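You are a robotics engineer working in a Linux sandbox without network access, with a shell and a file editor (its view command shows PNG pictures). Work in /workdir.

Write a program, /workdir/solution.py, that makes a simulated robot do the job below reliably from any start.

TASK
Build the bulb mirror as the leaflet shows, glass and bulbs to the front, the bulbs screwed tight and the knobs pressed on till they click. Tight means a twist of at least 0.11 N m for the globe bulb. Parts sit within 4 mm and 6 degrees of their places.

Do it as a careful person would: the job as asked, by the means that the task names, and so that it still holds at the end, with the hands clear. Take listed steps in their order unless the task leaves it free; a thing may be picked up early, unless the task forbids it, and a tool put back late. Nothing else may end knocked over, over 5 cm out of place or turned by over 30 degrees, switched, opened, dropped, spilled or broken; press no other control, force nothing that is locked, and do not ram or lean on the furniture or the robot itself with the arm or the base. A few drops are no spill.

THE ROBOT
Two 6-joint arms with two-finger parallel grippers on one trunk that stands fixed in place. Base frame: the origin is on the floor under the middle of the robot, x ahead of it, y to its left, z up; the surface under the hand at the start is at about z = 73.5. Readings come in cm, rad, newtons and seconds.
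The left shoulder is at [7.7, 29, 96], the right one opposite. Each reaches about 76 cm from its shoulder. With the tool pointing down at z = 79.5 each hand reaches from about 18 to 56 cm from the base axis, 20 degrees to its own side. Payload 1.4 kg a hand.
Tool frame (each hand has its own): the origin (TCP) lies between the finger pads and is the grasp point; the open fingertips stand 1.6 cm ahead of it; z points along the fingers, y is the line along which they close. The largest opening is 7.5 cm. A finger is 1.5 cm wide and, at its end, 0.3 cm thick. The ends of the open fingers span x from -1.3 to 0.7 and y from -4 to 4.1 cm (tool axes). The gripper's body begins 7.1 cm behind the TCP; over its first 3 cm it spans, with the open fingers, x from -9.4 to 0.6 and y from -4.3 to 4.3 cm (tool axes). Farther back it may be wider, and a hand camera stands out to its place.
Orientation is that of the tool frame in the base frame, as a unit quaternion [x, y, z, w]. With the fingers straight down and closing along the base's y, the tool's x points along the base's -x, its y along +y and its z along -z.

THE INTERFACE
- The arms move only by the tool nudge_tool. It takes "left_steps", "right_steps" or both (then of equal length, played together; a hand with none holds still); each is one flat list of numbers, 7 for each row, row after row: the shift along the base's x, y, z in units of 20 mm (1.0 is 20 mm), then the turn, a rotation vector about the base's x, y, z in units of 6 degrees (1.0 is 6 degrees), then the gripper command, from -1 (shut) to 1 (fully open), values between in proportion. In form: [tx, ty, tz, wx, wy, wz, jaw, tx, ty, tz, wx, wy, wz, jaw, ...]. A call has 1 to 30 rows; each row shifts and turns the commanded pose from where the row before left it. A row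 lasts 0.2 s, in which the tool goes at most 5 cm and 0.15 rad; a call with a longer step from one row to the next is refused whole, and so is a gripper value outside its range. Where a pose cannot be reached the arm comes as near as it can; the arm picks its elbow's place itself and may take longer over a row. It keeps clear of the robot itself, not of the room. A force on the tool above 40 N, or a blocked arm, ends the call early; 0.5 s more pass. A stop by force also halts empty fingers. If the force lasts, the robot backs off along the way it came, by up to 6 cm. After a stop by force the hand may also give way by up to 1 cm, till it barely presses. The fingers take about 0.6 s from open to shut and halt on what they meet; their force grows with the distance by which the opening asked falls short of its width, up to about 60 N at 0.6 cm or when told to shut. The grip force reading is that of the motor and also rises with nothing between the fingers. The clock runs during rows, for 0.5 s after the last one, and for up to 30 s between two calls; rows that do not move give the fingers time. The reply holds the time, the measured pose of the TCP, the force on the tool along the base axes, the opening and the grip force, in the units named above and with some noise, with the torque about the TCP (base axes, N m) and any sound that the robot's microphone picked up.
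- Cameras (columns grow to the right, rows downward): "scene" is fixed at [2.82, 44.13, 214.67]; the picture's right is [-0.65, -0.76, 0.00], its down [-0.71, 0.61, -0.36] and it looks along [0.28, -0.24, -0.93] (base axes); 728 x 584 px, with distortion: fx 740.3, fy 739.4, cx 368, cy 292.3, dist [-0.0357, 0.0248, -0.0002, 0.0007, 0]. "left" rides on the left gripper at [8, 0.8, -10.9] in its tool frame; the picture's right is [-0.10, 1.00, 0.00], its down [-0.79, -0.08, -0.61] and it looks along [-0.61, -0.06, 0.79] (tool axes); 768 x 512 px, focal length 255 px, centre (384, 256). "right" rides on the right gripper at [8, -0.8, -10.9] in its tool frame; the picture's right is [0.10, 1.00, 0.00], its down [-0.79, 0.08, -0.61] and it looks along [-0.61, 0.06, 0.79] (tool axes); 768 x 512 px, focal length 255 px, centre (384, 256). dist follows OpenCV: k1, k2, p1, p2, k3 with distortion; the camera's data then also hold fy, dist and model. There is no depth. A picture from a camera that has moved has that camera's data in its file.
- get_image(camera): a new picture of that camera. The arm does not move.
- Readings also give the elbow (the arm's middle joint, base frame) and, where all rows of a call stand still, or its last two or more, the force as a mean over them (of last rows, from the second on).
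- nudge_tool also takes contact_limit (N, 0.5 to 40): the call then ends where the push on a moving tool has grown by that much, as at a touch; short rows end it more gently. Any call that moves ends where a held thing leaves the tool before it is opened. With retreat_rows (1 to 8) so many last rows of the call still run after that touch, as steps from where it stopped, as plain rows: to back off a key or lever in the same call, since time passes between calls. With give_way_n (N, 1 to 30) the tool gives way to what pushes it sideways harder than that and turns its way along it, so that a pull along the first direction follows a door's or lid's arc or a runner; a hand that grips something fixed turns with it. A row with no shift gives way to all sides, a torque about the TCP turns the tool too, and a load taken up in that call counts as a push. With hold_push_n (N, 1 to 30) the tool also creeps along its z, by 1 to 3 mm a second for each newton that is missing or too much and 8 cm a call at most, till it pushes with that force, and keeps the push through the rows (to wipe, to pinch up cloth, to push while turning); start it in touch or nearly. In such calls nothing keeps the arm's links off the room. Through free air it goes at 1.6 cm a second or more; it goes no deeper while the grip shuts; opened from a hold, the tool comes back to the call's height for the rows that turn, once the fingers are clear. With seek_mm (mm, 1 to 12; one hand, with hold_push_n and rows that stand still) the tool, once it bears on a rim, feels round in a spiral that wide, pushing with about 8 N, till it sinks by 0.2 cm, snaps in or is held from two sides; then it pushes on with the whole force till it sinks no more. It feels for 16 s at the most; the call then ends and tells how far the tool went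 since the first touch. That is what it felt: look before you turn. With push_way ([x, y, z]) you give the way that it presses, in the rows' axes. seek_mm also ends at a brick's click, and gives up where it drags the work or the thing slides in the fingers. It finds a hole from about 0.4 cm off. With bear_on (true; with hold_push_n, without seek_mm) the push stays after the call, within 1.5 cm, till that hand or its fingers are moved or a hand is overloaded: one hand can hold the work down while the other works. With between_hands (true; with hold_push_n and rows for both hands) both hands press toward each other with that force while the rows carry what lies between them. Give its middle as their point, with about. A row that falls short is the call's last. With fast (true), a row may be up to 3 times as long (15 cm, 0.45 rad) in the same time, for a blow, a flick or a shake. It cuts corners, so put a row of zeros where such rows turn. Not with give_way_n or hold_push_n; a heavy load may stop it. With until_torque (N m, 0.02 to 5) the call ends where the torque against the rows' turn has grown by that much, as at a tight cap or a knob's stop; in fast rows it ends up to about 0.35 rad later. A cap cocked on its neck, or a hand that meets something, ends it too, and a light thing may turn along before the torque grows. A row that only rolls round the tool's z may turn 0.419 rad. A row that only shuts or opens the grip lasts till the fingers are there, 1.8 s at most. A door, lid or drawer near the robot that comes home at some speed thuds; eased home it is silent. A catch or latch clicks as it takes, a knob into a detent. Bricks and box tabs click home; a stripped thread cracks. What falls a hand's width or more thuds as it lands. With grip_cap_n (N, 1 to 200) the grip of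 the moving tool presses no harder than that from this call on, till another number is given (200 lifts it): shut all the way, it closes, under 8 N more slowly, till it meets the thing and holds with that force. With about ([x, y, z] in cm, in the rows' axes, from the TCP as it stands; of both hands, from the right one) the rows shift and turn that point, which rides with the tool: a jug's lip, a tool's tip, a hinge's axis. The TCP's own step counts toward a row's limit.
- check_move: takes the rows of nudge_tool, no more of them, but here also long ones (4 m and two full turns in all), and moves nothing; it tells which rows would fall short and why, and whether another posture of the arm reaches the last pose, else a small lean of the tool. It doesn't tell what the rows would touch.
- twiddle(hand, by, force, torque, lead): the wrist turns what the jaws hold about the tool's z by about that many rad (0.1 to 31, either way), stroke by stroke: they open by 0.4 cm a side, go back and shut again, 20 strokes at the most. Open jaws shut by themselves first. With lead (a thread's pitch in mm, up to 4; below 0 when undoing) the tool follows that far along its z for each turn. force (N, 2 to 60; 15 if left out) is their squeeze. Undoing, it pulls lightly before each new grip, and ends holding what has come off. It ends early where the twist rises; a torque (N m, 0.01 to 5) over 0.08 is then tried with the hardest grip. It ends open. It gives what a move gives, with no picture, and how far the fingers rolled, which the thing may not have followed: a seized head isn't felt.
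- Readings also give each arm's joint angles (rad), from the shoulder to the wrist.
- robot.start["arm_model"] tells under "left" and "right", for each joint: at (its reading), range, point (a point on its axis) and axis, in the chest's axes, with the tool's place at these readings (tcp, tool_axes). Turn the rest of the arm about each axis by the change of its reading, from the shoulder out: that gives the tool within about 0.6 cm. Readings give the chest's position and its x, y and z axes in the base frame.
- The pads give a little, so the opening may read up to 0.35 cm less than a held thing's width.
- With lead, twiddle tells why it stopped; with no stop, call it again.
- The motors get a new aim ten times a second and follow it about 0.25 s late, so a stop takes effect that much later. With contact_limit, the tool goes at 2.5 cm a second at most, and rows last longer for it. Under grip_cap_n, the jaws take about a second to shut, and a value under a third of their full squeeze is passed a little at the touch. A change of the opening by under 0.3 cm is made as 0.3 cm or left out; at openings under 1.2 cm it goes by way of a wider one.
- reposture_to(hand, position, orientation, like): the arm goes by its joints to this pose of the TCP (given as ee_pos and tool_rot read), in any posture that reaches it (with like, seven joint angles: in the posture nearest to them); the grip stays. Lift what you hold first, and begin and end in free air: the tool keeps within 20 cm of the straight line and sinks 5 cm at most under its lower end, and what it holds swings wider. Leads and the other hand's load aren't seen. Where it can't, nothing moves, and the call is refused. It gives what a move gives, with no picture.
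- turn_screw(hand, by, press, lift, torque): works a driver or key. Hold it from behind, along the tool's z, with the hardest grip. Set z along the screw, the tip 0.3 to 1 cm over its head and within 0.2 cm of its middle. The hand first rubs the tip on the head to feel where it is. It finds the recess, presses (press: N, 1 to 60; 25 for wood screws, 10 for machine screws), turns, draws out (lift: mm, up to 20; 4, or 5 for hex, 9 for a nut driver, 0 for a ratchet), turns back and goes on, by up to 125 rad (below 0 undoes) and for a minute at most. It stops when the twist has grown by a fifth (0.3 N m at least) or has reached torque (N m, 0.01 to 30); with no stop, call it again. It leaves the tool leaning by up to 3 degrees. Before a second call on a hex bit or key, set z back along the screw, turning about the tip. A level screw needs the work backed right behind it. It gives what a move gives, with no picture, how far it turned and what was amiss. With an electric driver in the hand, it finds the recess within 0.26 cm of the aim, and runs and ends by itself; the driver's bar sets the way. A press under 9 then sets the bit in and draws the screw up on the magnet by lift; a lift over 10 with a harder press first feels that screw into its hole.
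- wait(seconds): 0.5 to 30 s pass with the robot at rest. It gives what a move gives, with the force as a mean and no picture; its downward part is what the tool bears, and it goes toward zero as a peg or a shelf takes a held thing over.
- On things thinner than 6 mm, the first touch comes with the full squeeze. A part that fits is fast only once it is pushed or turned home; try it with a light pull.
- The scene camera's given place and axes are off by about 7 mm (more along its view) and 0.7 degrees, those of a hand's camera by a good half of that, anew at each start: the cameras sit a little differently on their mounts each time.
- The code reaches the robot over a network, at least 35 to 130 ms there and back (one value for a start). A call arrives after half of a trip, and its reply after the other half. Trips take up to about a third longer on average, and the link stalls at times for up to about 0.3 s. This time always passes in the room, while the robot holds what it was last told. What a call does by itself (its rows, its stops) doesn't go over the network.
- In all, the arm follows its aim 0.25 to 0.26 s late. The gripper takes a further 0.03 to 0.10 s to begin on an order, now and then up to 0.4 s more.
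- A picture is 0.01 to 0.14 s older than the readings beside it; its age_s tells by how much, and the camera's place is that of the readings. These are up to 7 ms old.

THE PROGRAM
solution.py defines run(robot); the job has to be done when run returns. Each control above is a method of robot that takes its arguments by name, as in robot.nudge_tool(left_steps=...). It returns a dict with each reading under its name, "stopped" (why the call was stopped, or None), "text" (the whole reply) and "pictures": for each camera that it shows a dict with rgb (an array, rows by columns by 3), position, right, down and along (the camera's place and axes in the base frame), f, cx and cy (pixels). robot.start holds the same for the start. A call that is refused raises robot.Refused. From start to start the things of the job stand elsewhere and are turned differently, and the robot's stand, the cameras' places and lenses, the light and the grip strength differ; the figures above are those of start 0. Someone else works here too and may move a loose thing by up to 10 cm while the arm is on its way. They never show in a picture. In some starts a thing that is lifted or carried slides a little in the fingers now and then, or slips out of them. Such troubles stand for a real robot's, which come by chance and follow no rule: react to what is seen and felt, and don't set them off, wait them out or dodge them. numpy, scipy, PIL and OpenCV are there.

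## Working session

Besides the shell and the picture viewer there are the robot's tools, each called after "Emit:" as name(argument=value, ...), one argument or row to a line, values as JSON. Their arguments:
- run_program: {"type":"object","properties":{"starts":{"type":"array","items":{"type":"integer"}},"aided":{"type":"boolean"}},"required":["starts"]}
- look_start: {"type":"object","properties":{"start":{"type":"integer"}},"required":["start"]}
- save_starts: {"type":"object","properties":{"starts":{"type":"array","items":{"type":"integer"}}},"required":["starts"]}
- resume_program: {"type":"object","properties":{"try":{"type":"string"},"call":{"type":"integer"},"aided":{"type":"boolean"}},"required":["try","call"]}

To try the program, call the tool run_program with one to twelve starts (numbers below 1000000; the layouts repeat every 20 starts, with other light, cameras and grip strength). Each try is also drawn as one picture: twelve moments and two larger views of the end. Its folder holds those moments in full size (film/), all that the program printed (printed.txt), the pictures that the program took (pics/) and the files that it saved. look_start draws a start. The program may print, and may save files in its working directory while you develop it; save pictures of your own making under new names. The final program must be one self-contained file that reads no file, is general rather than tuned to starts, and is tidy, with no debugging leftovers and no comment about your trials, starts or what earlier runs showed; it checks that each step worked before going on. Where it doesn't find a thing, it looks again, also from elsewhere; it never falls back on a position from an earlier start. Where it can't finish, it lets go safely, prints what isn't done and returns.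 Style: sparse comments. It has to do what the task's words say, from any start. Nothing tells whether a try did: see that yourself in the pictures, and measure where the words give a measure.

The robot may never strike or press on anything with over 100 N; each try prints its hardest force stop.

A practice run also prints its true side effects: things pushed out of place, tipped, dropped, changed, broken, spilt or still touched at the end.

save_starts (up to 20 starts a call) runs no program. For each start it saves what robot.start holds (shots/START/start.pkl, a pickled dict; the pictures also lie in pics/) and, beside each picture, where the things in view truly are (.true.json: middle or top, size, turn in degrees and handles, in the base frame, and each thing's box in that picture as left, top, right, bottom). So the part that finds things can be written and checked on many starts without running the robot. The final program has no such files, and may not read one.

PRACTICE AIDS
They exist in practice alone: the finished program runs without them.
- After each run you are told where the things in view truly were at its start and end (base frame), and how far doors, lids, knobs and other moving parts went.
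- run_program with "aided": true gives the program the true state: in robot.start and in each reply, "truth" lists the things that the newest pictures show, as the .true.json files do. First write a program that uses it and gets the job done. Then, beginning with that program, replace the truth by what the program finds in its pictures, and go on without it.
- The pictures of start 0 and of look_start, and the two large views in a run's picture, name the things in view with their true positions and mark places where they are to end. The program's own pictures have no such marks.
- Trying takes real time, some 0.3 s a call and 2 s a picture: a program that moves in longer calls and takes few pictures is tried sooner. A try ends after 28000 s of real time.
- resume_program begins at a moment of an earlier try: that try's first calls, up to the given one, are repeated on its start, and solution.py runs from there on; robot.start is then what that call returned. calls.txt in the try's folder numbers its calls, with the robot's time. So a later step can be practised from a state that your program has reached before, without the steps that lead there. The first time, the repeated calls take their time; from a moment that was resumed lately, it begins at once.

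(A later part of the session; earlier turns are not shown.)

```bash
cd /workdir; cat src/e_rig.py src/d_arm.py
```

```text
# ---------------------------------------------------------------- moving

def fixed_box(low, high, T=EYE):
    low, high = np.array(low, float), np.array(high, float)
    return np.r_[T[:3, :3].ravel(), apply(T, (low + high) / 2), (high - low) / 2, 0]


TABLE_BOX = fixed_box((-20, -150, 0), (150, 150, TABLE))
TRUNK = np.array([fixed_box((-12, -44, 60), (16.3, 44, 87.6)), fixed_box((-12, -6, 60), (0, 6, 200))])


def distance_to(points, radii, boxes, cap=4.0):
    """Least gap between spheres (poses x spheres) and boxes, for each pose."""
    R, centre, half, rounding = boxes[:, :9].reshape(-1, 3, 3), boxes[:, 9:12], boxes[:, 12:15], boxes[:, 15]
    extent = (abs(R) @ half[..., None])[..., 0] + rounding[:, None] + cap
    low, high = points.min(0) - radii[:, None], points.max(0) + radii[:, None]
    s, b = np.nonzero(((low[:, None] < centre + extent) & (high[:, None] > centre - extent)).all(2))
    outside = abs((points[:, s] - centre[b]).swapaxes(0, 1) @ R[b]) - half[b][:, None]
    gaps = norm(np.maximum(outside, 0)) + np.minimum(outside.max(2), 0) - (rounding[b] + radii[s])[:, None]
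    return gaps.min(0, initial=cap)


def shifted(T, boxes):
    return np.c_[(T[:3, :3] @ boxes[:, :9].reshape(-1, 3, 3)).reshape(-1, 9), apply(T, boxes[:, 9:12]), boxes[:, 12:]]


def padded(boxes, berth):
    return boxes + np.r_[np.zeros(15), berth]


def placed(T, spheres):
    """Centres of spheres in each of the poses T."""
    return spheres[:, :3] @ T[..., :3, :3].swapaxes(-1, -2) + T[..., None, :3, 3]


def room_for(T, spheres, boxes):
    """Least gap between a rigid set of spheres and boxes, for each of the poses T."""
    flat = T.reshape(-1, 4, 4)
    parts = [distance_to(placed(flat[i:i + 100], spheres), spheres[:, 3], boxes) for i in range(0, len(flat), 100)]
    return np.concatenate([[], *parts]).reshape(T.shape[:-2])


def between(T0, T1, step=0.5):
    """Poses on the straight way from T0 to T1, without T0."""
    d = difference(T1, T0)
    count = int(max(norm(d[:3]) / step, norm(d[3:]) / (4 * step * DEG))) + 1
    u = np.arange(1, count + 1)[:, None] / count
    return frame(Rotation.from_rotvec(d[3:] * u).as_matrix() @ T0[:3, :3], T0[:3, 3] + d[:3] * u)


def subdivide(a, b, step=2 * DEG):
    return np.linspace(a, b, int(abs(b - a).max() / step) + 2)


class Rig:
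    """The robot's controls, on top of what is known of the arms and the things."""

    def __init__(self, robot):
        self.robot, self.belief, self.sounds, self.view = robot, Belief(), [], None
        self.left, self.right = Arm(self.belief, 'left'), Arm(self.belief, 'right')
        self.room, self.hazards = np.array([TABLE_BOX]), []
        self.fingers = self.belief.add('fingers', SHAPES['knob'])
        self.take(robot.start)
        for arm in self.belief.arms:
            arm.anchor()

    def other(self, arm):
        return self.left if arm is self.right else self.right

    def take(self, reply):
        self.reply = reply
        self.sounds += [line for line in reply.get('text', '').split('\n') if line.startswith('heard')]
        for arm in self.belief.arms:
            joints = np.delete(reply[arm.name + '_joint angles'], 2)
            arm.read(forward(arm.side, joints)[:3, :3], reply[arm.name + '_ee_pos'])
            arm.gap, arm.force = reply[arm.name + '_finger_gap'], np.array(reply[arm.name + '_force'])
            arm.torque = np.array(reply[arm.name + '_torque'])

    def heard(self, *sounds):
        return any(sound in line for sound in sounds for line in self.sounds)

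    def picture(self, arm):
        shot = self.robot.get_image(camera=arm.name)['pictures'][arm.name]
        R = Rotation.from_matrix(np.array([shot['right'], shot['down'], shot['along']]).T).as_matrix()
        T = frame(R, shot['position']) @ inv(nominal_mount(arm.side))
        arm.read(T[:3, :3], T[:3, 3])
        return View(arm, shot['rgb'])

    def look(self, arm, things=None):
        self.view = view = self.picture(arm)
        view.matches = self.belief.observe(view, things)
        return view

    def look_at_fingers(self, view):
        """Finds how the camera sits on its hand."""
        self.fingers.shape = finger_shape(view.arm.side, view.arm.gap)
        self.belief.put(self.fingers, view.arm, EYE, np.zeros(6))
        found = self.belief.observe(view, [self.fingers]).get(self.fingers)
        self.fingers.known, self.fingers.parent = False, None
        view.mask = hand_mask(view.arm.mount, view.arm.gap)
        return bool(found and found.good)

    def held(self, arm):
        return next((t for t in self.belief.things if t.known and t.parent is arm), None)

    def obstacles(self, arm, ignore=(), other_arm=True, sight=False):
        ignore = [*ignore, arm and self.held(arm)]
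        boxes = [t.boxes() for t in self.belief.things if t.known and t not in ignore]
        if other_arm:
            boxes.append(self.other(arm).blinds() if sight else self.other(arm).boxes(berth=1))
        return np.vstack([self.room] + boxes + ([] if sight else self.hazards))

    def clearance(self, arm, q, boxes, gap=None, load=None):
        """Free space round the arm and its load (thing, pose in the hand) at joint readings q."""
        q = np.reshape(q, (-1, 6))
        free = np.full(len(q), -9.0)
        valid = np.flatnonzero(joint_room(q) > 1.5)
        for part in np.array_split(valid, len(valid) // 60 + 1) if len(valid) else []:
            C = arm.frames(q[part])
            centres, radii, berth = arm.spheres(C, gap)
            radii = radii + berth
            if load:
                probes = load[0].shape.probes
                centres = np.concatenate([centres, placed(C[:, 6] @ load[1], probes)], 1)
                radii = np.r_[radii, probes[:, 3]]
            column = fixed_box((0, -5.5, -5), (0, 5.5, 7), arm.shoulder) + np.r_[np.zeros(12), 5.5, 0, 0, 0]
            own = norm(centres[:, 12:, None] - centres[:, None, :9]) - radii[12:, None] - radii[:9] + 3
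            free[part] = np.min([distance_to(centres[:, 1:], radii[1:], np.vstack([boxes, TRUNK])),
                                 distance_to(centres[:, 10:], radii[10:], column[None]),
                                 own[:, 2:].min((1, 2))], 0)
        return free

    def route(self, arm, goal, berth=1.5):
        """Corners of a free way through joint space, or None."""
        thing, boxes, start = self.held(arm), self.obstacles(arm), arm.q
        load = thing and (thing, thing.local)
        ends = self.clearance(arm, [start, goal], boxes, load=load)

        def passable(q):
            need = np.min([np.full(len(q), berth), ends[0] + 0.1 * abs(q - start).max(1) / DEG,
                           ends[1] + 0.1 * abs(q - goal).max(1) / DEG], 0)
            return self.clearance(arm, q, boxes, load=load) >= need - 0.15

        def free(a, b):
            return passable(subdivide(a, b)).all()

        if ends[1] < -1:
            return None
        if free(start, goal):
            return [start, goal]
        way = self.detour(arm, start, goal, free) or self.search(start, goal, passable)
        if way is None:
            return None
        for _ in range(2):
            corners = np.vstack([way[:1]] + [np.linspace(a, b, 4)[1:] for a, b in zip(way, way[1:])])
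            way, i = [corners[0]], 0
            while i < len(corners) - 1:
                i = next(j for j in range(len(corners) - 1, i, -1) if j == i + 1 or free(corners[i], corners[j]))
                way.append(corners[i])
            way.reverse()
        return way

    def detour(self, arm, start, goal, free):
        options = []
        for q in (start, goal):
            T = arm.pose(q)
            moved = [move(Z * up) @ T @ move(0, 0, -back) for up, back in ((5, 0), (0, 5), (10, 2), (16, 2), (4, 10))]
            options.append([q] + [v for v in arm.solve(np.array(moved)) if joint_room(v) > 2 and free(q, v)])
        for a, b in sorted(itertools.product(*options), key=lambda p: norm(p[0] - start) + norm(p[1] - goal))[1:]:
            if free(a, b):
                return [start, a, b, goal]
        return None

    def search(self, start, goal, passable):
        """Grows two random trees until they meet."""
        trees, rng = [([start], [0]), ([goal], [0])], self.belief.rng

        def extend(tree, target):
            nodes, parents = tree
            near = int(norm((np.array(nodes) - target) * (2, 2, 2, 1, 1, 0.7)).argmin())
            steps = subdivide(nodes[near], target)
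            reach = np.argmin(np.r_[passable(steps[1:]), False])
            for k in sorted({*range(8, reach, 8), reach} - {0}):
                nodes.append(steps[k])
                parents.append(near)
                near = len(nodes) - 1
            return near, reach == len(steps) - 1

        def branch(tree, k):
            return [tree[0][k]] + (branch(tree, tree[1][k]) if k else [])

        for attempt in range(500):
            one, two = trees[::1 - 2 * (attempt % 2)]
            middle = start + (goal - start) * rng.random()
            target = middle + rng.normal(size=6) * rng.uniform(0.1, 0.8) + rng.random() * np.r_[0, -0.5, np.zeros(4)]
            i, _ = extend(one, np.clip(target, LOW + 0.05, HIGH - 0.05))
            j, met = extend(two, one[0][i])
            if met:
                way = branch(one, i)[::-1] + branch(two, j)[1:]
                return way[::-1] if attempt % 2 else way
        return None

    def send(self, arm, path, **options):
        """Plays one row for each joint position; gives False where the robot stopped short."""
        rows = []
        arm.age(abs(np.diff([arm.goal, *path], axis=0)).max(1).sum())
        for q in path:
            arm.way = np.clip(arm.way + (q - arm.goal) / (0.1 * DEG), -1, 1)
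            aim = q + arm.play * arm.way
            step = difference(forward(arm.side, aim), forward(arm.side, arm.aim))
            parts = int(max(norm(step[:3]) / 4.9, norm(step[3:]) / 0.148)) + 1
            rows += [[*step[:3] / 2 / parts, *step[3:] / (6 * DEG) / parts, arm.jaw]] * parts
            arm.goal, arm.aim = q, aim
        for part in np.array_split(rows, (len(rows) + 29) // 30):
            self.take(self.robot.nudge_tool(**{arm.name + '_steps': part.ravel().tolist()}, **options))
            if self.reply['stopped'] or 'out of reach' in self.reply['text']:
                arm.brace()
                return False
        return True

    def follow(self, arm, way, speed=3.2, rest=1, **options):
        """Runs along close joint positions with at most speed cm in a row, easing in and out."""
        way = np.vstack([arm.goal, way])
        T = forward(arm.side, way)
        turns = norm((T[1:, :3, :3] - T[:-1, :3, :3]).reshape(-1, 9)) / np.sqrt(2)
        cost = np.max([norm(np.diff(T[:, :3, 3], axis=0)), turns * 28, abs(np.diff(way, axis=0)).max(1) * 25], 0)
        length = np.r_[0, np.cumsum(cost + 1e-9)]
        for count in itertools.count(1):
            k = np.arange(1, count + 1)
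            steps = np.minimum(1, np.minimum(k * 0.4, (count + 1 - k) * 0.3 + 0.05))
            if steps.sum() * speed >= length[-1]:
                break
        marks = np.r_[np.cumsum(steps) / steps.sum(), np.ones(rest)] * length[-1]
        return self.send(arm, np.stack([np.interp(marks, length, q) for q in way.T], 1), **options)

    def go(self, arm, goal, speed=3.2):
        """Moves through free space to joint readings or to a tool pose."""
        goal = arm.solve(goal) if goal.ndim == 2 else goal
        for berth in (1.5, 1.5, 0.8, 0.4):
            arm.anchor()
            way = self.route(arm, goal, berth)
            if way is None:
                continue
            path = np.vstack([subdivide(a, b)[1:] for a, b in zip(way, way[1:])])
            if self.follow(arm, path, speed):
                return
            if self.reply['stopped']:
                self.follow(arm, path[norm(path - arm.q).argmin()::-1][:5], 1.0)
                raise Bumped(f'the {arm.name} arm has met something')
        raise Blocked(f'the {arm.name} arm found no way')

    def trace(self, arm, poses, speed=1.0, flex=0.0, **options):
        """Moves the tool through close poses, on from where it was last told to be."""
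        way = arm.solve(np.concatenate([[arm.pose(arm.goal)], poses]))
        if not joint_room(way[1:]).min() > 0.3:
            raise Blocked(f'a move lies out of the {arm.name} arm\'s reach')
        return self.follow(arm, way[1:] + flex, speed, **options)

    def line(self, arm, T, speed=1.0, **options):
        return self.trace(arm, between(arm.pose(arm.goal), T), speed, **options)

    def step(self, arm, T, point=(0, 0, 0), slack=0.5, speed=0.7):
        """A short, exact move of a point of the hand; the sticky wrist isn't reversed for less than slack degrees."""
        arm.anchor()
        goal, aim = arm.solve(T), apply(T, point)
        if not joint_room(goal) > 0.3:
            raise Blocked(f'a move lies out of the {arm.name} arm\'s reach')
        lazy = (abs(goal - arm.q) < slack * DEG) & ((goal - arm.q) * arm.way < 0) & (np.arange(6) > 2)
        goal = np.where(lazy, arm.q, goal)
        J = joint_twists(arm.side, arm.frames())[:, :3]
        goal[:3] += np.linalg.solve(J[:3] + np.cross(J[3:].T, aim).T, aim - apply(arm.pose(goal), point))
        return self.follow(arm, subdivide(arm.q, goal)[1:], speed)

    def relax(self, arm):
        """Takes back the push that has built up since the arm was braced."""
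        arm.anchor()
        self.follow(arm, subdivide(arm.goal, arm.goal - 0.85 * arm.lead)[1:], 1.0)
        arm.brace()

    def grip(self, arm, gap, **options):
        arm.jaw = float(np.clip(gap / 3.75 - 1, -1, 1))
        self.send(arm, [arm.goal], **options)
        return arm.gap


# ---------------------------------------------------------------- arms

PLAY = np.array([[0.04, 0.18, 0.11, 0.6, 0.52, 0.5], [0, 0.006, 0.004, 0.02, 0, 0]]) * DEG
SLACK = np.array([0.06, 0.06, 0.08, 0.15, 0.15, 0.18]) * DEG
STIFFNESS = np.array([310, 280, 220, 16, 12, 10]) * 100
SAG = np.array([0, 0.012, 0.035, 0.02, 0, 0]) * DEG


class Arm:
    """Readings and the estimated true geometry of one arm."""

    def __init__(self, belief, name):
        self.name, self.side, self.belief = name, 1 if name == 'left' else -1, belief
        self.errors = np.array([np.zeros(6), np.zeros(6), SAG, np.zeros(6)])
        self.root, self.mount = EYE, nominal_mount(self.side)
        self.shoulder = move(6, 30 * self.side, 90)
        self.q = self.goal = self.aim = self.play = self.force = self.torque = self.cached = None
        self.way, self.lead, self.gap, self.jaw = np.zeros(6), np.zeros(6), 7.5, 1.0
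        self.sigma = np.r_[np.array([1, 1.5, 2, 3, 2.2, 2.2]) * DEG, SLACK, SAG * 0.8, np.full(6, 0.08 * DEG),
                           spread((0.9, 0.6, 0.5), 0.45), spread(0.27, 0.25)]
        belief.enrol(self, self.sigma)
        belief.arms.append(self)

    def read(self, R, position):
        self.q, self.cached = inverse(self.side, frame(R, position)), None

    def anchor(self):
        """Takes the arm to be resting where it was told to, so that the next rows cancel its lag."""
        self.play = PLAY[0] + PLAY[1] * levers(chain(self.side, self.q))
        if self.goal is not None:
            self.lead = self.lead + self.goal - self.q
        self.goal, self.aim = self.q, self.q + self.play * self.way

    def brace(self):
        """From here on, what the arm falls short by is taken to be a push on something."""
        self.anchor()
        self.lead = np.zeros(6)

    def error(self, q):
        offset, slack, sag, backlash = self.errors
        return offset + slack + sag * levers(chain(self.side, q)) + backlash * self.way

    def frames(self, q=None):
        if q is not None:
            return self.root @ chain(self.side, q + self.error(q))
        if self.cached is None:
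            self.cached = self.frames(self.q)
        return self.cached

    def pose(self, q=None):
        return self.frames(q)[..., 6, :, :]

    def camera(self):
        return self.pose() @ self.mount

    def solve(self, T):
        """Readings at which the tool truly is at T."""
        true = inverse(self.side, inv(self.root) @ T)
        return true - self.error(true - self.errors[0])

    def flex(self, force, point):
        """Joint offsets with which the soft arm exerts a force at a point of the hand."""
        J = joint_twists(self.side, self.frames())
        return force @ (J[:3] + np.cross(J[3:].T, apply(self.pose(), point)).T) / STIFFNESS

    def jacobian(self, size):
        J = joint_twists(self.side, self.frames())
        H = np.zeros((6, size))
        H[:, self.slot][:, :30] = np.hstack([J, J, J * levers(chain(self.side, self.q)), J * self.way,
                                            adjoint(self.root @ self.shoulder)])
        return H

    def camera_jacobian(self, size):
        H = self.jacobian(size)
        H[:, self.slot][:, 30:] = adjoint(self.camera())
        return H

    def correct(self, d):
        self.errors = self.errors + d[:24].reshape(4, 6)
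        self.root = self.root @ self.shoulder @ exp6(d[24:30]) @ inv(self.shoulder)
        self.mount, self.cached = self.mount @ exp6(d[30:]), None

    def age(self, travel):
        """What the model doesn't explain changes as the arm travels."""
        keep, P = np.exp(-(travel + 0.3 * DEG) / (25 * DEG)), self.belief.P
        slack = slice(self.slot.start + 6, self.slot.start + 12)
        self.errors[1] *= keep
        P[slack] *= keep
        P[:, slack] *= keep
        P[slack, slack] += np.diag((1 - keep ** 2) * SLACK ** 2)
        self.cached = None

    def spheres(self, C, gap=None):
        table = arm_spheres(self.gap if gap is None else gap)
        T = C[..., table[:, 0].astype(int), :, :]
        return (T[..., :3, :3] @ table[:, 1:4, None])[..., 0] + T[..., :3, 3], table[:, 4], table[:, 5]

    def blinds(self):
        """The arm as something that hides things; each finger is a few thin plates."""
        plates = [move(-0.3, 0, -1), move(-2.15, 0, -1.5) @ ry(34), move(-2.4, 0, -4.4)]
        halves = [(1.0, 0.25, 2.6), (1.0, 0.3, 3.0), (3.1, 0.6, 2.0)]
        fingers = [fixed_box(-np.array(half), half, self.pose() @ move(0, sign * (self.gap / 2 + half[1]), 0) @ plate)
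                   for plate, half in zip(plates, halves) for sign in (-1, 1)]
        return np.vstack([self.boxes(), fingers])

    def boxes(self, q=None, berth=0):
        """The arm as an obstacle; the robot itself wants a wide berth between the arms' links."""
        centres, radii, _ = self.spheres(self.frames(q))
        radii = radii + berth * np.array([0, 3.4, 3.4, 2.2, 1.5, 0, 0.5])[arm_spheres(0)[:, 0].astype(int)] * (radii > 1.5)
        return np.c_[np.tile(np.eye(3).ravel(), (len(radii), 1)), centres, 0 * centres, radii]
```

```bash
cd /workdir; cat src/g_grasp.py; cat dev/ed.py dev/mk.sh; ls dev runs | head -100
```

```text
# ---------------------------------------------------------------- grasps and seats

class Handling:
    """How one kind of part is held, and how it slides down its z to get home."""

    def __init__(self, kind, grasps, costs, widths, firm, twins, stroke, keys):
        body = hand_spheres(0)
        clear = room_for(grasps, body[body[:, 3] > 1.5], Thing(kind).boxes()) > 0.2
        self.grasps, self.costs, self.twins, self.stroke = grasps[clear], costs[clear], twins, stroke
        self.widths, self.firm = (np.broadcast_to(values, len(grasps))[clear] for values in (widths, firm))
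        self.keys, self.width, self.pairs = np.array(keys, float), np.max(widths), None

    def pairings(self):
        """Which grasps (rows) leave room for a second hand to come into which others (columns)."""
        if self.pairs is None:
            first, second = hand_spheres(self.width), hand_spheres(self.width + 2)
            count = len(self.grasps)
            centres, reach = placed(self.grasps, first).reshape(-1, 3), np.tile(first[:, 3], count)[:, None] + second[:, 3]
            self.pairs = np.zeros((count, count), bool)
            for j in np.flatnonzero(self.firm):
                gaps = [cdist(centres, spot) - reach for spot in placed(self.grasps[j] @ move(0, 0, [0, -3]), second)]
                self.pairs[:, j] = np.min(gaps, 0).reshape(count, -1).min(1) > 0
        return self.pairs


def fingertip_depth(tilt, ahead=1.6):
    return ahead * np.cos(tilt * DEG) + 1.0 * abs(np.sin(tilt * DEG))


def handlings():
    spins, table = rz(np.arange(0, 360, 15)), {}
    z, side, tilt, flip = grid((8.5, 10.6, 13), (0, -90, 90), np.arange(-40, 51, 10), (0, 180))
    z, side, tilt, flip = (v[(side == 0) | (z == 10.6)] for v in (z, side, tilt, flip))
    table['post'] = Handling('post', move(0, 0, z) @ rz(90 + side) @ move(-0.5, 0, 0) @ ry(90 + tilt) @ rz(flip),
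                             0.12 * abs(z - 10) + abs(tilt - 20) / 100, np.where(side, 3.0, 3.6), True, EYE[None],
                             POCKET_DEPTH, [(-1.8, 0, 0), (1.8, 0, 0)])
    x, tilt, flip = grid((0, -2, 2), np.arange(-40, 41, 10), (0, 180))
    table['rail'] = Handling('rail', move(x, -fingertip_depth(tilt) - 0.05, 0) @ rz(tilt) @ rx(-90) @ rz(flip),
                             0.15 * abs(x) + abs(tilt) / 60, 3.6, True, ry([0, 180]), STUD_TOP - POST_TOP,
                             [(-POCKET_X, 0, -1.8), (POCKET_X, 0, -1.8)])
    x, depth, tilt, flip = grid(np.arange(-7.5, 8, 2.5), (0.4, 2.0, 3.6), np.arange(-40, 41, 10), (0, 180))
    table['pane'] = Handling('pane', move(x, 0, PANE_HEIGHT - depth) @ ry(180 + tilt) @ rz(flip),
                             0.1 * abs(x) + abs(tilt) / 150 + depth / 20, 0.4, True, EYE[None], PANE_HEIGHT + 0.1,
                             [(-PANE_WIDTH / 2, 0, 0), (PANE_WIDTH / 2, 0, 0)])
    tilt = np.arange(-30, 31, 10)
    table['bulb'] = Handling('bulb', ry(180 + tilt), abs(tilt) / 25, 4.0, True, spins, THREAD, [(0, 0, -BULB_TIP)])
    high, aside, tilt = grid((0, 1), (0, -0.3, 0.3), np.arange(-50, 41, 10))
    high, aside, tilt = (v[(aside == 0) | (high == 1) & (abs(tilt) < 25)] for v in (high, aside, tilt))
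    tips = move(aside, 0, 0.4 + fingertip_depth(tilt, 0.8)) @ ry(180 + tilt) @ move(0.2, 0, -0.8)
    costs = high + abs(aside) + abs(tilt) / 80
    table['knob'] = Handling('knob', move(0, 0, 0.4 * high) @ tips, costs, 2.4, high == 0, spins,
                             SHAFT_TOP - BASE_TOP, [(0, 0, 0)])
    table['finial'] = Handling('finial', move(0, 0, 0.85 * high) @ tips, costs, 2.1, aside == 0, spins, 1.3, [(0, 0, 0)])
    return table


def hand_spheres(gap):
    rows = arm_spheres(gap)
    rows = rows[rows[:, 0] == 6]
    return np.c_[rows[:, 1:4], rows[:, 4] + rows[:, 5]]


def stack(*poses):
    return np.stack(np.broadcast_arrays(*poses), -3)


def longest_run(ok):
    """Along the first axis, the length of the longest cyclic run of True and the index where it ends."""
    runs, run = [], np.zeros(ok.shape[1:], int)
    for row in np.concatenate([ok, ok]):
        run = (run + 1) * row
        runs.append(np.minimum(run, len(ok)))
    return np.max(runs, 0), np.argmax(runs, 0) % len(ok)


THREAD, PITCH, TURNS = 1.3, 0.282, 2
HANDLING = handlings()
SPARE = {'post': 2.0, 'rail': 2.0, 'pane': 2.2, 'bulb': 1.6, 'knob': 1.0, 'finial': 1.0}
LIFT, WALL, RIM = 4, 2.25, 0.5


class Seat:
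    """A place in the mirror, in the frame of its base; hosts are the seats of the parts that carry it."""

    def __init__(self, kind, local, hosts=()):
        self.kind, self.local, self.hosts, self.how = kind, local, hosts, HANDLING[kind]
        self.thing, self.done, self.poses, self.free, self.tried = None, False, None, None, []

    def boxes(self):
        return Thing(self.kind).boxes(self.local)

    def approach(self, grasps):
        """Tool poses at, before and behind the seat, for each twin and grasp."""
        T = self.local @ self.how.twins[:, None] @ grasps
        heights = np.linspace(0, self.how.stroke + 1.8, 2 + int(self.how.stroke / 3))[1:]
        return stack(T, T @ move(0, 0, -3), *[move(self.local[:3, 2] * h) @ T for h in heights])

    def prepare(self, boxes):
        """Finds which twins and grasps keep the hand clear of the mirror."""
        self.poses = self.approach(self.how.grasps)
        self.free = (room_for(self.poses, hand_spheres(self.how.width + 0.8), boxes).min(-1) > 0.1) & self.how.firm

    def merit(self, ease):
        """Merit of each grasp and its best twin, from the ease of each twin (first axis) and grasp."""
        if self.kind != 'bulb':
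            return ease.max(0) - self.how.costs, ease.argmax(0)
        length, end = longest_run(ease > 0)
        return np.interp(length, (4, 5, 7, 10), (-9, 0.3, 1.45, 1.85)) - self.how.costs, end


def mirror_seats():
    """The leaflet's steps in their order."""
    foot = BASE_TOP - POCKET_DEPTH
    posts = [Seat('post', move(x, POCKET_Y, foot)) for x in (POCKET_X, -POCKET_X)]
    rail = Seat('rail', move(0, POCKET_Y, foot + POST_TOP + 1.8), posts)
    seats = posts + [Seat('pane', move(0, POCKET_Y + GROOVE_Y, BASE_TOP), posts), rail]
    seats += [Seat('finial', post.local @ move(0, 0, POST_TOP + 3.6), [post]) for post in posts]
    seats += [Seat('knob', move(x, SHAFT_Y, BASE_TOP)) for x in (-SHAFT_X, SHAFT_X)]
    sockets = [(post, T) for T in SOCKETS['post'] for post in posts[::-1]] + [(rail, T) for T in SOCKETS['rail']]
    seats += [Seat('bulb', host.local @ T @ move(0, 0, BULB_TIP - THREAD), [host]) for host, T in sockets]
    boxes = [Thing('base').boxes(), fixed_box((-50, -50, -9), (50, 50, 0))]
    for seat in seats:
        seat.prepare(np.vstack(boxes))
        boxes.append(seat.boxes())
    return seats


def wall_handles():
    """Tool poses on the walls of the base's empty pockets, and their costs."""
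    x, way, tilt, flip = grid((-1, 1), (0, 1), (-20, -10, 0, 10, 20), (0, 180))
    T = move(np.where(way, 13.4 * x, POCKET_X * x), np.where(way, POCKET_Y, 4.85), BASE_TOP + 0.45) @ rz(90 * way)
    return T @ ry(180 + tilt) @ rz(flip) @ move(0.45, 0, 0), abs(tilt) / 40


def rim_handles():
    x, tilt, flip = grid((0, -1.5, 1.5, -3, 3, -5, 5, -7.5, 7.5), (-20, 0, 20), (0, 180))
    T = move(x, -15.8, TRAY_FLOOR + 0.35 + fingertip_depth(tilt)) @ ry(180 + tilt) @ rz(flip) @ move(0.3, 0, 0)
    return T, abs(x) / 5 + abs(tilt) / 40


def fingertip_handles():
    """Tool poses whose shut fingertips touch a face that looks along -x, low down, and their costs."""
    pitch, lean, roll = grid((12, 25, 38, 50), (0, -20, 20), np.arange(0, 360, 45))
    pitch, lean, roll = (v[(pitch > 30) | (abs(wrap(roll)) > 50)] for v in (pitch, lean, roll))
    reach = abs(np.cos(roll * DEG) * np.cos(pitch * DEG)) + 0.35 * abs(np.sin(roll * DEG))
    T = move(-reach, 0, 1.1 + 0.6 * fingertip_depth(pitch) - 0.96 * np.cos(pitch * DEG)) @ rx(lean)
    return T @ tool((0, 0, 0), 0, pitch, roll) @ move(0.3, 0, -1.6), pitch / 100 + abs(lean) / 60


def pushes(friction_lever=11.0, stride=0.7):
    """Places on the base's sides, with x pointing inward, and the arcs along which a push there slides it."""
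    sides = [(x, -6 * k, 90 * k) for k in (1, -1) for x in np.linspace(-12.8, 12.8, 9)]
    sides += [(-14.5 * k, y, 90 - 90 * k) for k in (1, -1) for y in (-4, 0, 4)]
    x, y, yaw = np.repeat(sides, 3, 0).T
    force = rz(yaw + np.tile((0, -10, 10), len(sides)))[:, :3, 0]
    spin = (x * force[:, 1] - y * force[:, 0]) / friction_lever ** 2
    share = stride / norm(force + spin[:, None] * np.c_[-y, x, 0 * x])
    half = rz(spin * share / 2 / DEG)
    step = half @ move(force * share[:, None]) @ half
    return move(x, y, 0) @ rz(yaw), np.stack([np.linalg.matrix_power(step, k) for k in range(27)], 1)


PUSH_PLACES, PUSH_ARCS = pushes()
STANDOFF = move(-0.9, 0, 0)


def ease_of(room, free=0.6):
    return np.where((room > 3) & (free > 0.1), np.minimum(free, 0.6) + np.minimum(room, 12) / 10, -9)


def comfort(rig, arm, poses, boxes, gap, load=None, wanted=True):
    """How well the arm does at all of these poses (last axis); below 0 where it can't."""
    q = arm.solve(poses)
    room = np.where(wanted, joint_room(q).min(-1), -9)
    free = np.full(room.shape, -9.0)
    free[room > 3] = rig.clearance(arm, q[room > 3], boxes, gap, load).reshape(-1, q.shape[-2]).min(1)
    return ease_of(room, free)


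def rate_picks(rig, arm, thing, pose=None, ignore=(), avoid=()):
    """Ease of each twin and grasp of a part where it lies; in a tight corner the fingers may come very close."""
    how, pose = HANDLING[thing.kind], thing.pose() if pose is None else pose
    T = pose @ how.twins[:, None] @ how.grasps
    poses = stack(T, T @ move(0, 0, -2), T @ move(0, 0, -4), move(Z * LIFT) @ T)
    boxes = [rig.obstacles(arm, [thing, *ignore], other_arm=False), *avoid] + [thing.boxes(pose)] * (thing.kind != 'pane')
    ease = comfort(rig, arm, poses, np.vstack(boxes), how.width + SPARE[thing.kind])
    for brush in (0.1, 0.25) * (thing.kind in SMALL):
        if ease.max() < 0:
            ease = np.minimum(comfort(rig, arm, poses, padded(np.vstack(boxes), -brush), how.width + 0.9), 0.3)
    return ease


def vantages(rig, arm, points, boxes, blinds, near, count=4000):
    """Free joint readings from which the arm's camera sees the points, with the share seen and the eye."""
    rng, middle = rig.belief.rng, points.mean(0)
    q = rng.uniform(LOW, HIGH, (count, 6))
    T = rz(heading(middle - arm.shoulder[:3, 3]) + rng.normal(0, 15, count)) @ ry(rng.uniform(-10, 115, count)) \
        @ turn(2, q[:, 4] - np.pi / 2) @ turn(0, q[:, 5]) @ FLANGE @ arm.mount
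    pixel = np.c_[rng.uniform(130, 640, count), rng.uniform(70, 260, count)]
    pixel[:, 1] = np.where(abs(pixel[:, 0] - CENTRE[0]) < 190, 35 + pixel[:, 1] / 2, pixel[:, 1])
    sight = unit(np.c_[(pixel - CENTRE) / FOCAL, np.ones(count)])
    T[:, :3, 3] = middle - (T[:, :3, :3] @ sight[..., None])[..., 0] * rng.uniform(*near, (count, 1))
    q = arm.solve(T @ inv(arm.mount))
    keep = np.flatnonzero((joint_room(q) > 5) & (T[:, 2, 3] > TABLE + 6))[:900]
    thing = rig.held(arm)
    keep = keep[rig.clearance(arm, q[keep], boxes, load=thing and (thing, thing.local)) > 1.4][:250]
    mask, seen = hand_mask(arm.mount, arm.gap), []
    for camera in T[keep]:
        uv, depth = project(camera, points)
        seen.append(((depth > 0) & (sample(mask, uv) == 0)
                     & ~blocked(camera[:3, 3], points, blinds, np.full(len(blinds), -0.1))).mean())
    return q[keep], np.array(seen), T[keep, :3, 3]
def path(f): return '/workdir/'+(f if '/' in f else 'src/'+f+'.py')
def sub(f,a,b):
    f=path(f); s=open(f).read(); assert a in s,(f,a); open(f,'w').write(s.replace(a,b))
def span(f,a,b,new):
    f=path(f); s=open(f).read(); i=s.index(a); j=s.index(b,i+1) if b else len(s); open(f,'w').write(s[:i]+new+s[j:])
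#!/bin/bash
cd /workdir; cat src/[a-x]_*.py dev/aid.py dev/dbg.py dev/common.py dev/$1.py > solution.py; python -c "import ast;ast.parse(open('solution.py').read())"
dev:
S.pkl
S2.pkl
aid.py
ba.py
ba2.py
base0.py
bl.py
cl.py
common.py
crops.py
dbg.py
det0.py
det1.py
e1.py
e2.py
e3.py
ed.py
fing.pkl
fing.py
kfit.py
kfit2.py
kin.py
last.sh
lay.py
lib.py
mk.sh
mock.py
mont.py
names.py
ortho.py
ov.py
ov0.py
ovw.py
plan0.py
planall.sh
plot.py
shape0.py
small.py
smoke.sh
t.py
t2.py
t3.py
vis0.py
x1.py
x2.py
x3.py
x4.py
x5.py
x6.py
x7.py
x8.py
x9.py
xf.py
xg.py

runs:
002_start0
003_start0
004_start15
004_start2
004_start5
004_start9
005_start8
006_start8
007_start8
008_start8
009_start7
009_start8
010_start14
011_start14
012_start7
012_start8
013_start14
013_start9
014_start14
014_start9
015_start14
015_start9
016_start14
017_start14
018_start14
019_start14
020_start20
020_start21
020_start22
020_start23
020_start24
020_start25
020_start26
020_start27
020_start28
020_start29
021_start3
021_start5
021_start7
022_start5
023_start5
024_start5
025_start5
```

```bash
cd /workdir; cat src/h_plan.py
```

```text
# ---------------------------------------------------------------- planning

FOOTPRINT = np.c_[np.stack(grid(np.linspace(-13.5, 13.5, 15), np.linspace(-5, 5, 6), [1.6]), 1), np.full(90, 1.3)]


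def best_sequence(values, first, trips, tolls):
    """The column for each row that gives the most value less the costs of the first trip and the later ones."""
    total, choices = values[-1], []
    for row, toll in zip(values[-2::-1], tolls[::-1]):
        onward = total - toll * trips
        total = row + onward.max(1)
        choices.append(onward.argmax(1))
    plan = [(total - first).argmax()]
    for choice in choices[::-1]:
        plan.append(choice[plan[-1]])
    return plan


class Planner(Finder):
    """Chooses hands, grasps and where the mirror stands."""

    def __init__(self, robot):
        super().__init__(robot)
        self.seats, self.front_edge, self.middle, self.homes, self.flaws = mirror_seats(), None, None, {}, []

    def group(self, thing):
        return [t for t in self.belief.things if t.known and thing in (t, t.parent)]

    def mirror(self):
        return self.group(self.base)

    def free_arms(self):
        return [arm for arm in self.belief.arms if not self.held(arm)]

    def seat_pose(self, seat):
        """Where a seat truly is, given how the parts that carry it stand."""
        hosts = [host.thing.pose() @ inv(host.local) for host in seat.hosts] or [self.base.pose()]
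        if len(hosts) == 1:
            return hosts[0] @ seat.local
        keys = apply(seat.local, seat.how.keys + Z * seat.how.stroke)
        a, b = apply(hosts[1], keys[0]), apply(hosts[0], keys[1])
        return move((a + b) / 2) @ rz(heading(b - a)) @ move(-keys.mean(0)) @ seat.local

    def mirror_boxes(self, stand, filled):
        return shifted(stand, np.vstack([self.base.boxes(EYE)] + [seat.boxes() for seat in filled]))

    def rate_seat(self, arm, seat, stand=None, grasp=None):
        """Ease of each twin and grasp at a seat, with the earlier seats filled."""
        stand = self.base.pose() if stand is None else stand
        before = self.seats[:self.seats.index(seat)]
        gone = self.loose(*{s.kind for s in before if not s.done} - {seat.kind}) + [seat.thing]
        boxes = np.vstack([self.obstacles(arm, gone + self.mirror(), other_arm=False), self.mirror_boxes(stand, before)])
        poses, wanted = (seat.poses, seat.free) if grasp is None else (seat.approach(grasp[None]), True)
        return comfort(self, arm, stand @ poses, boxes, seat.how.width + 0.8, wanted=wanted)

    def offset(self, tray):
        return norm(difference(tray.pose(), self.homes[tray])[:2]) if tray in self.homes else 0

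    def pulls(self, thing):
        """The distances by which the tray of a large part can be drawn toward the robot."""
        tray = thing.parent
        if tray is None or thing.kind in SMALL:
            return [0]
        most = min(10.5 - self.offset(tray), tray.pose()[0, 3] - 38)
        return np.linspace(0, most, int(most / 3.6) + 2) if most > 1.5 else [0]

    def supply_costs(self, thing, ignore=(), pull=None):
        """For each arm, what it costs to get a part into each grasp."""
        if pull is None:
            each = [self.supply_costs(thing, ignore, pull) for pull in self.pulls(thing)]
            return {arm: np.min([costs[arm] for costs in each], 0) for arm in self.belief.arms}
        how, carrier, costs = HANDLING[thing.kind], thing.parent or thing, {}
        home = carrier.local
        carrier.local = home @ move(0, -pull, 0)
        ease = {arm: rate_picks(self, arm, thing, ignore=ignore).max(0) for arm in self.belief.arms}
        carrier.local = home
        direct = {arm: np.where(ease[arm] > 0, np.maximum(1.4 - ease[arm], 0) / 2, 20) for arm in ease}
        for arm in self.belief.arms:
            if thing.kind in SMALL or thing.kind == 'rail':
                regrasp = 1.0 + direct[arm].min() if thing.kind != 'rail' else 20
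            else:
                regrasp = np.where(how.pairings(), (2.3 + 0.2 * how.costs + direct[self.other(arm)])[:, None], 20).min(0)
            costs[arm] = np.minimum(direct[arm], regrasp) + (0.4 + pull / 40) * (pull > 0)
        return costs

    def supplies(self, seats):
        """The supply costs for each of the coming seats, with the easiest parts used first."""
        costs, gone = [], []
        for kind, group in itertools.groupby(seats, lambda seat: seat.kind):
            parts, count = self.loose(kind), len(list(group))
            each = sorted((self.supply_costs(thing, gone) for thing in parts),
                          key=lambda cost: sum(c.mean() for c in cost.values()))
            costs += (each + [{arm: np.zeros(1) for arm in self.belief.arms}] * count)[:count]
            gone += parts
        return costs

    def stands(self, ignore):
        """Poses of the base on the free table between the trays."""
        x, y, yaw = grid(self.front_edge + np.arange(6, 34, 2), self.middle + np.arange(-10, 11, 2),
                         np.arange(-60, 61, 10))
        T = move(x, y, TABLE) @ rz(yaw - 90)
        parts = [t.boxes() for t in self.loose('post', 'rail')] + [TRUNK]
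        return T[self.fits(T, ignore, 0.8) & (room_for(T, FOOTPRINT, np.vstack(parts)) > 2.8)]

    def leeway(self, T, ignore=()):
        """Free space round the base at each of the poses T."""
        boxes = [self.obstacles(None, [*self.mirror(), *ignore], other_arm=False)[1:], TRUNK]
        boxes += [tray.boxes(home) for tray, home in self.homes.items()]
        return np.minimum(room_for(T, FOOTPRINT, np.vstack(boxes)), T[..., 0, 3] - self.front_edge - 4.5)

    def fits(self, T, ignore, berth):
        return self.leeway(T, ignore) > berth

    def presentable(self, T):
        """Whether the mirror may be left there: facing the robot, and all on the table."""
        return (abs(heading(T[:, :3, 1])) < 36) & (placed(T, FOOTPRINT)[..., 0].min(-1) > self.front_edge - 0.5)

    def reach_merits(self, seat, supply, T):
        """How well a seat is served at each stand, going by the arms' reach alone."""
        best = np.full(len(T), -9.0)
        for arm in self.belief.arms:
            free = seat.free & (supply[arm] < 5)
            poses = (inv(arm.root) @ T)[:, None, None] @ seat.poses[free]
            cramped = ((poses @ inv(FLANGE))[..., :3, 3] < (23, 99, 92)).all(-1)
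            room = joint_room(inverse(arm.side, poses) - arm.errors[0]) - 2 - 99 * cramped
            ease = np.full((len(T),) + free.shape, -9.0)
            ease[:, free] = ease_of(room.min(-1))
            best = np.maximum(best, (seat.merit(ease.swapaxes(0, 1))[0] - supply[arm]).max(1))
        return best

    def stand_merit(self, seat, supply, stand, wary):
        """How well a seat is served at one stand; wary, it marks down what is only just possible."""
        merit = -9
        for arm in self.belief.arms:
            ease = self.rate_seat(arm, seat, stand)
            merit = max(merit, (seat.merit(ease - wary * np.clip(2.5 * (1.2 - ease), 0, 1.2))[0] - supply[arm]).max())
        return min(merit + 1.5, 1) if seat.kind in ('knob', 'finial') else merit

    def choose_stand(self, seats):
        """Plans where the base stands for each coming seat; gives the way to the first stand and the seats it serves."""
        small, here = self.loose(*SMALL), self.base.pose()
        T = self.stands(small)
        T = np.concatenate([[here], T[norm(planar(inv(here) @ T)) > 1.3]])
        supplies, merits = self.supplies(seats), np.ones((len(seats), len(T)))
        for row, seat, supply in zip(merits, seats, supplies):
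            if seat.kind not in ('knob', 'finial'):
                allowed = np.flatnonzero(self.presentable(T) | (seat.kind != 'bulb'))
                row[:] = -9
                for part in np.array_split(allowed, len(allowed) // 100 + 1):
                    row[part] = self.reach_merits(seat, supply, T[part])
        trips = 1.2 + cdist(T[:, :2, 3], T[:, :2, 3]) / 30 + 1.2 * cdist(T[:, :2, 0], T[:, :2, 0])
        first = trips[0] * (1.3 if self.seats[0].done else 0.35)
        trips, first = (costs + 0.7 * ~self.fits(T, [], 0.8) for costs in (trips, first))
        np.fill_diagonal(trips, 0)
        first[0] = 0
        checked = merits < -2
        for attempt in range(90):
            values = np.where(merits > -2, merits + (0.1 + attempt / 100) * checked, -30)
            plan = best_sequence(values, first, trips, [1.3 + 2 * (a.kind == b.kind) for a, b in zip(seats, seats[1:])])
            count = np.argmax(np.r_[np.diff(plan) != 0, True]) + 1
            fresh = [(i, k) for i, k in enumerate(plan[:count if attempt > 15 else None]) if not checked[i, k]]
            for i, k in fresh:
                checked[i, k], merits[i, k] = True, self.stand_merit(seats[i], supplies[i], T[k], k > 0)
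            if not fresh and merits[0, plan[0]] > -2:
                way = self.drag_way(T[plan[0]], small) if plan[0] else T[:1]
                if way is not None and (plan[0] == 0 or self.can_move(way)):
                    return way, seats[:count]
                first[plan[0]] = 99
        raise NoPlan(f'there is no place for the mirror from which a {seats[0].kind} can be fitted')

    def can_move(self, way):
        """Whether a hand can set the base on its way: by a grip while it is bare, else by a push."""
        if self.seats[0].done:
            return self.plan_push(way[-1]) is not None
        return self.choose_handle(self.base, way, *wall_handles(), WALL + 1.2)[2] >= min(4, len(way))

    def drag_way(self, goal, ignore):
        """Close poses along which the base can slide to a goal, or None."""
        start, rng = level(self.base.pose()), self.belief.rng
        yaw = wrap(heading(goal[:3, 0]) - heading(start[:3, 0]))
        best = None
        for attempt in range(60):
            centres = [start[:3, 3], goal[:3, 3]]
            shares = [0, 1]
            if attempt:
                via = np.r_[max(goal[0, 3] + rng.normal(0, 4), self.front_edge + 6), self.middle + rng.normal(0, 2), TABLE]
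                centres[1:1], shares[1:1] = [via, via], [rng.random() * 0.3, 1 - rng.random() * 0.3]
            knots = np.c_[centres, np.array(shares) * yaw / 4]
            knots = np.vstack([knots[:1]] + [subdivide(a, b, 0.7)[1:] for a, b in zip(knots, knots[1:])])
            way = move(knots[:, :3]) @ rz(heading(start[:3, 0]) + knots[:, 3] * 4)
            if self.fits(way[2:], ignore, 0.1).all():
                cost = len(way) + 30 * (not self.fits(way[2:], [], 0.1).all()) \
                    + 20 * (not self.fits(way[4:], ignore, 0.7).all() if len(way) > 4 else 0)
                if best is None or cost < best[0]:
                    best = cost, way
                if cost == len(way) and not attempt:
                    break

    def choose_handle(self, thing, way, handles, costs, opening, berth=0.0):
        """The arm and the tool pose on the base or tray that follow a way farthest, and how many poses that is."""
        riders = np.vstack([t.boxes(EYE if t is thing else t.local) for t in self.group(thing)])
        riders = padded(np.delete(riders, 0 if thing is self.base else 2, 0), berth)
        poses, options = stack(handles, handles @ move(0, 0, -4)), []
        for arm in self.free_arms():
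            boxes = self.obstacles(arm, self.group(thing), other_arm=False)
            count, least, going = np.zeros(len(handles), int), np.full(len(handles), 9.0), True
            for i in sorted({*range(0, len(way), 3), len(way) - 1}):
                near = np.vstack([boxes, shifted(way[i], riders)])
                ease = comfort(self, arm, way[i] @ poses, near, opening, wanted=going)
                going = ease > 0
                count[going], least[going] = i + 1, np.minimum(least, ease)[going]
            score = count / len(way) * 8 + least * (count > 0) - costs
            options.append((score.max(), arm, handles[score.argmax()], count[score.argmax()]))
        return max(options, key=lambda option: option[0])[1:]

    def rate_push(self, start, k, length=None):
        """Arm, tool pose just off the base and the number of strides for which push k is possible."""
        way = start @ PUSH_ARCS[k, :length]
        way = way[:1 + np.argmin(np.r_[self.fits(way[1:], [], min(self.leeway(start) - 0.1, 0.6)), False])]
        handles, costs = fingertip_handles()
        arm, handle, count = self.choose_handle(self.base, way, PUSH_PLACES[k] @ STANDOFF @ handles, costs, 0, 1.3)
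        return arm, handle, max(count - 1, 0)

    def plan_push(self, goal):
        """Index and length of the first of two pushes that bring the base nearest to a goal; None if none gains."""
        start, ends = level(self.base.pose()), PUSH_ARCS[:, 1:]
        rest, strides = planar(inv(start @ ends) @ goal), np.arange(ends.shape[1]) + 1
        effort = 1.1 + strides / 30 + 9 * (strides < 3)
        second = cdist(rest.reshape(-1, 3), planar(ends).reshape(-1, 3)).reshape(ends.shape[:2] * 2) + effort
        # What has gone too far away can hardly be pushed back.
        first = effort + np.maximum((start @ ends)[..., 0, 3] - max(start[0, 3], goal[0, 3], 45), 0)
        tried = set()
        for _ in range(250):
            costs = np.minimum(second.min((2, 3)), norm(rest)) + first
            k, i = np.unravel_index(costs.argmin(), costs.shape)
            m, j = np.unravel_index(second[k, i].argmin(), ends.shape[:2])
            if costs[k, i] > norm(planar(inv(start) @ goal)):
                break
            if k not in tried:
                tried.add(k)
                first[k, self.rate_push(start, k)[2]:] = 99
                continue
            if second[k, i, m, j] >= norm(rest[k, i]):
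                return k, i + 2
            count = min(self.rate_push(move(beyond, 0, 0) @ start @ ends[k, i], m)[2] for beyond in (0, 1.3))
            if count > j:
                return k, i + 2
            alike = norm(planar(inv(ends[k, i]) @ ends)) < 2.5
            second[alike, m if count else slice(m - m % 3, m - m % 3 + 3), count:] += 5
        return None

    def tray_pull(self, thing, arm, merit):
        """How far a part's tray has to come forward for the part to be gripped well."""
        return max(self.pulls(thing), key=lambda pull: (merit - self.supply_costs(thing, pull=pull)[arm]).max())

    def choose_part(self, seat):
        """The part and the arm for a seat, with the merit of each grasp there; None where nothing serves."""
        merits = {arm: seat.merit(self.rate_seat(arm, seat))[0] for arm in self.belief.arms}
        options = []
        for thing in self.loose(seat.kind):
            for arm, costs in self.supply_costs(thing).items():
                score = (merits[arm] - costs).max()
                if score > -2:
                    options.append((score - 0.8 * seat.tried.count((thing, arm)), thing, arm, merits[arm]))
        return max(options, key=lambda option: option[0])[1:] if options else None

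    def plan_handover(self, thing, arm, merit, gives):
        """The giver's grasp, this hand's grasp and the pose in which a part changes hands."""
        how, giver, rng = HANDLING[thing.kind], self.other(arm), self.belief.rng
        boxes = np.vstack([self.obstacles(arm, [thing], other_arm=False), TRUNK])
        pairs = np.argwhere(how.pairings() & (gives > -6)[:, None] & (merit > -2))
        count = 2500
        for i, j in pairs[np.argsort(-gives[pairs[:, 0]] - merit[pairs[:, 1]])][:80]:
            tilt = 14 if thing.kind == 'pane' else 60
            T = move(rng.uniform((27, -20, 86), (52, 25, 104), (count, 3))) @ rz(rng.uniform(0, 360, count)) \
                @ rx(rng.normal(0, tilt, count)) @ ry(rng.normal(0, tilt, count)) @ move(-centre_of(thing))
            q = [hand.solve(T[:, None] @ G @ move(0, 0, [0, -4])) for hand, G in zip((giver, arm), how.grasps[[i, j]])]
            room = np.minimum(joint_room(q[0]).min(1), joint_room(q[1]).min(1))
            order = np.argsort(-np.minimum(room, 14) - 40 * T[:, 2, 2] * (thing.kind == 'pane'))
            for k in order[room[order] > 6][:60]:
                if room_for(T[k], thing.shape.probes, boxes) > 2.5 \
                        and self.clearance(giver, q[0][k], boxes[:-2]).min() > 1.5 \
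                        and self.clearance(arm, q[1][k], boxes[:-2]).min() > 1.5 \
                        and self.clearance(arm, q[1][k], giver.boxes(q[0][k, 0], 1), how.width + 2).min() > 0.4:
                    return i, j, T[k]
        raise NoPlan(f'the {thing.kind} cannot be passed from hand to hand')

    def plan_relay(self, thing, arm, carries, merit=None, avoid=()):
        """A grasp with which to move a small part, and a free spot from which a grasp of merit can take it."""
        how, rng, count = HANDLING[thing.kind], self.belief.rng, 600
        boxes = np.vstack([self.obstacles(arm, [thing], other_arm=False), TRUNK, *avoid])
        spots = np.c_[self.front_edge + rng.uniform(3, 34, count), self.middle + arm.side * rng.uniform(-12, 46, count),
                      np.full(count, TABLE)]
        spots[:, 2] = self.floor_at(spots)
        free = room_for(move(spots), np.array([[0, 0, 1.5, 1.2]]), boxes[boxes[:, 11] + boxes[:, 14] > TABLE + 1])
        spots = spots[free > 2]
        options = []
        for spot in spots[np.argsort(norm(spots - thing.pose()[:3, 3]))][::max(1, len(spots) // 24)]:
            there = rate_picks(self, arm, thing, move(spot), avoid=avoid[-1:])
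            carry = carries + there.max(0)
            score = carry.max() + (0 if merit is None else (there.max(0) + merit).max())
            options.append((score - 0.025 * len(options), carry.argmax(), move(spot) @ how.twins[there[:, carry.argmax()].argmax()]))
        best = max(options, key=lambda option: option[0], default=[-9])
        if best[0] < -2:
            raise NoPlan(f'there is no free spot for the {thing.kind}')
        return best[1:]
```

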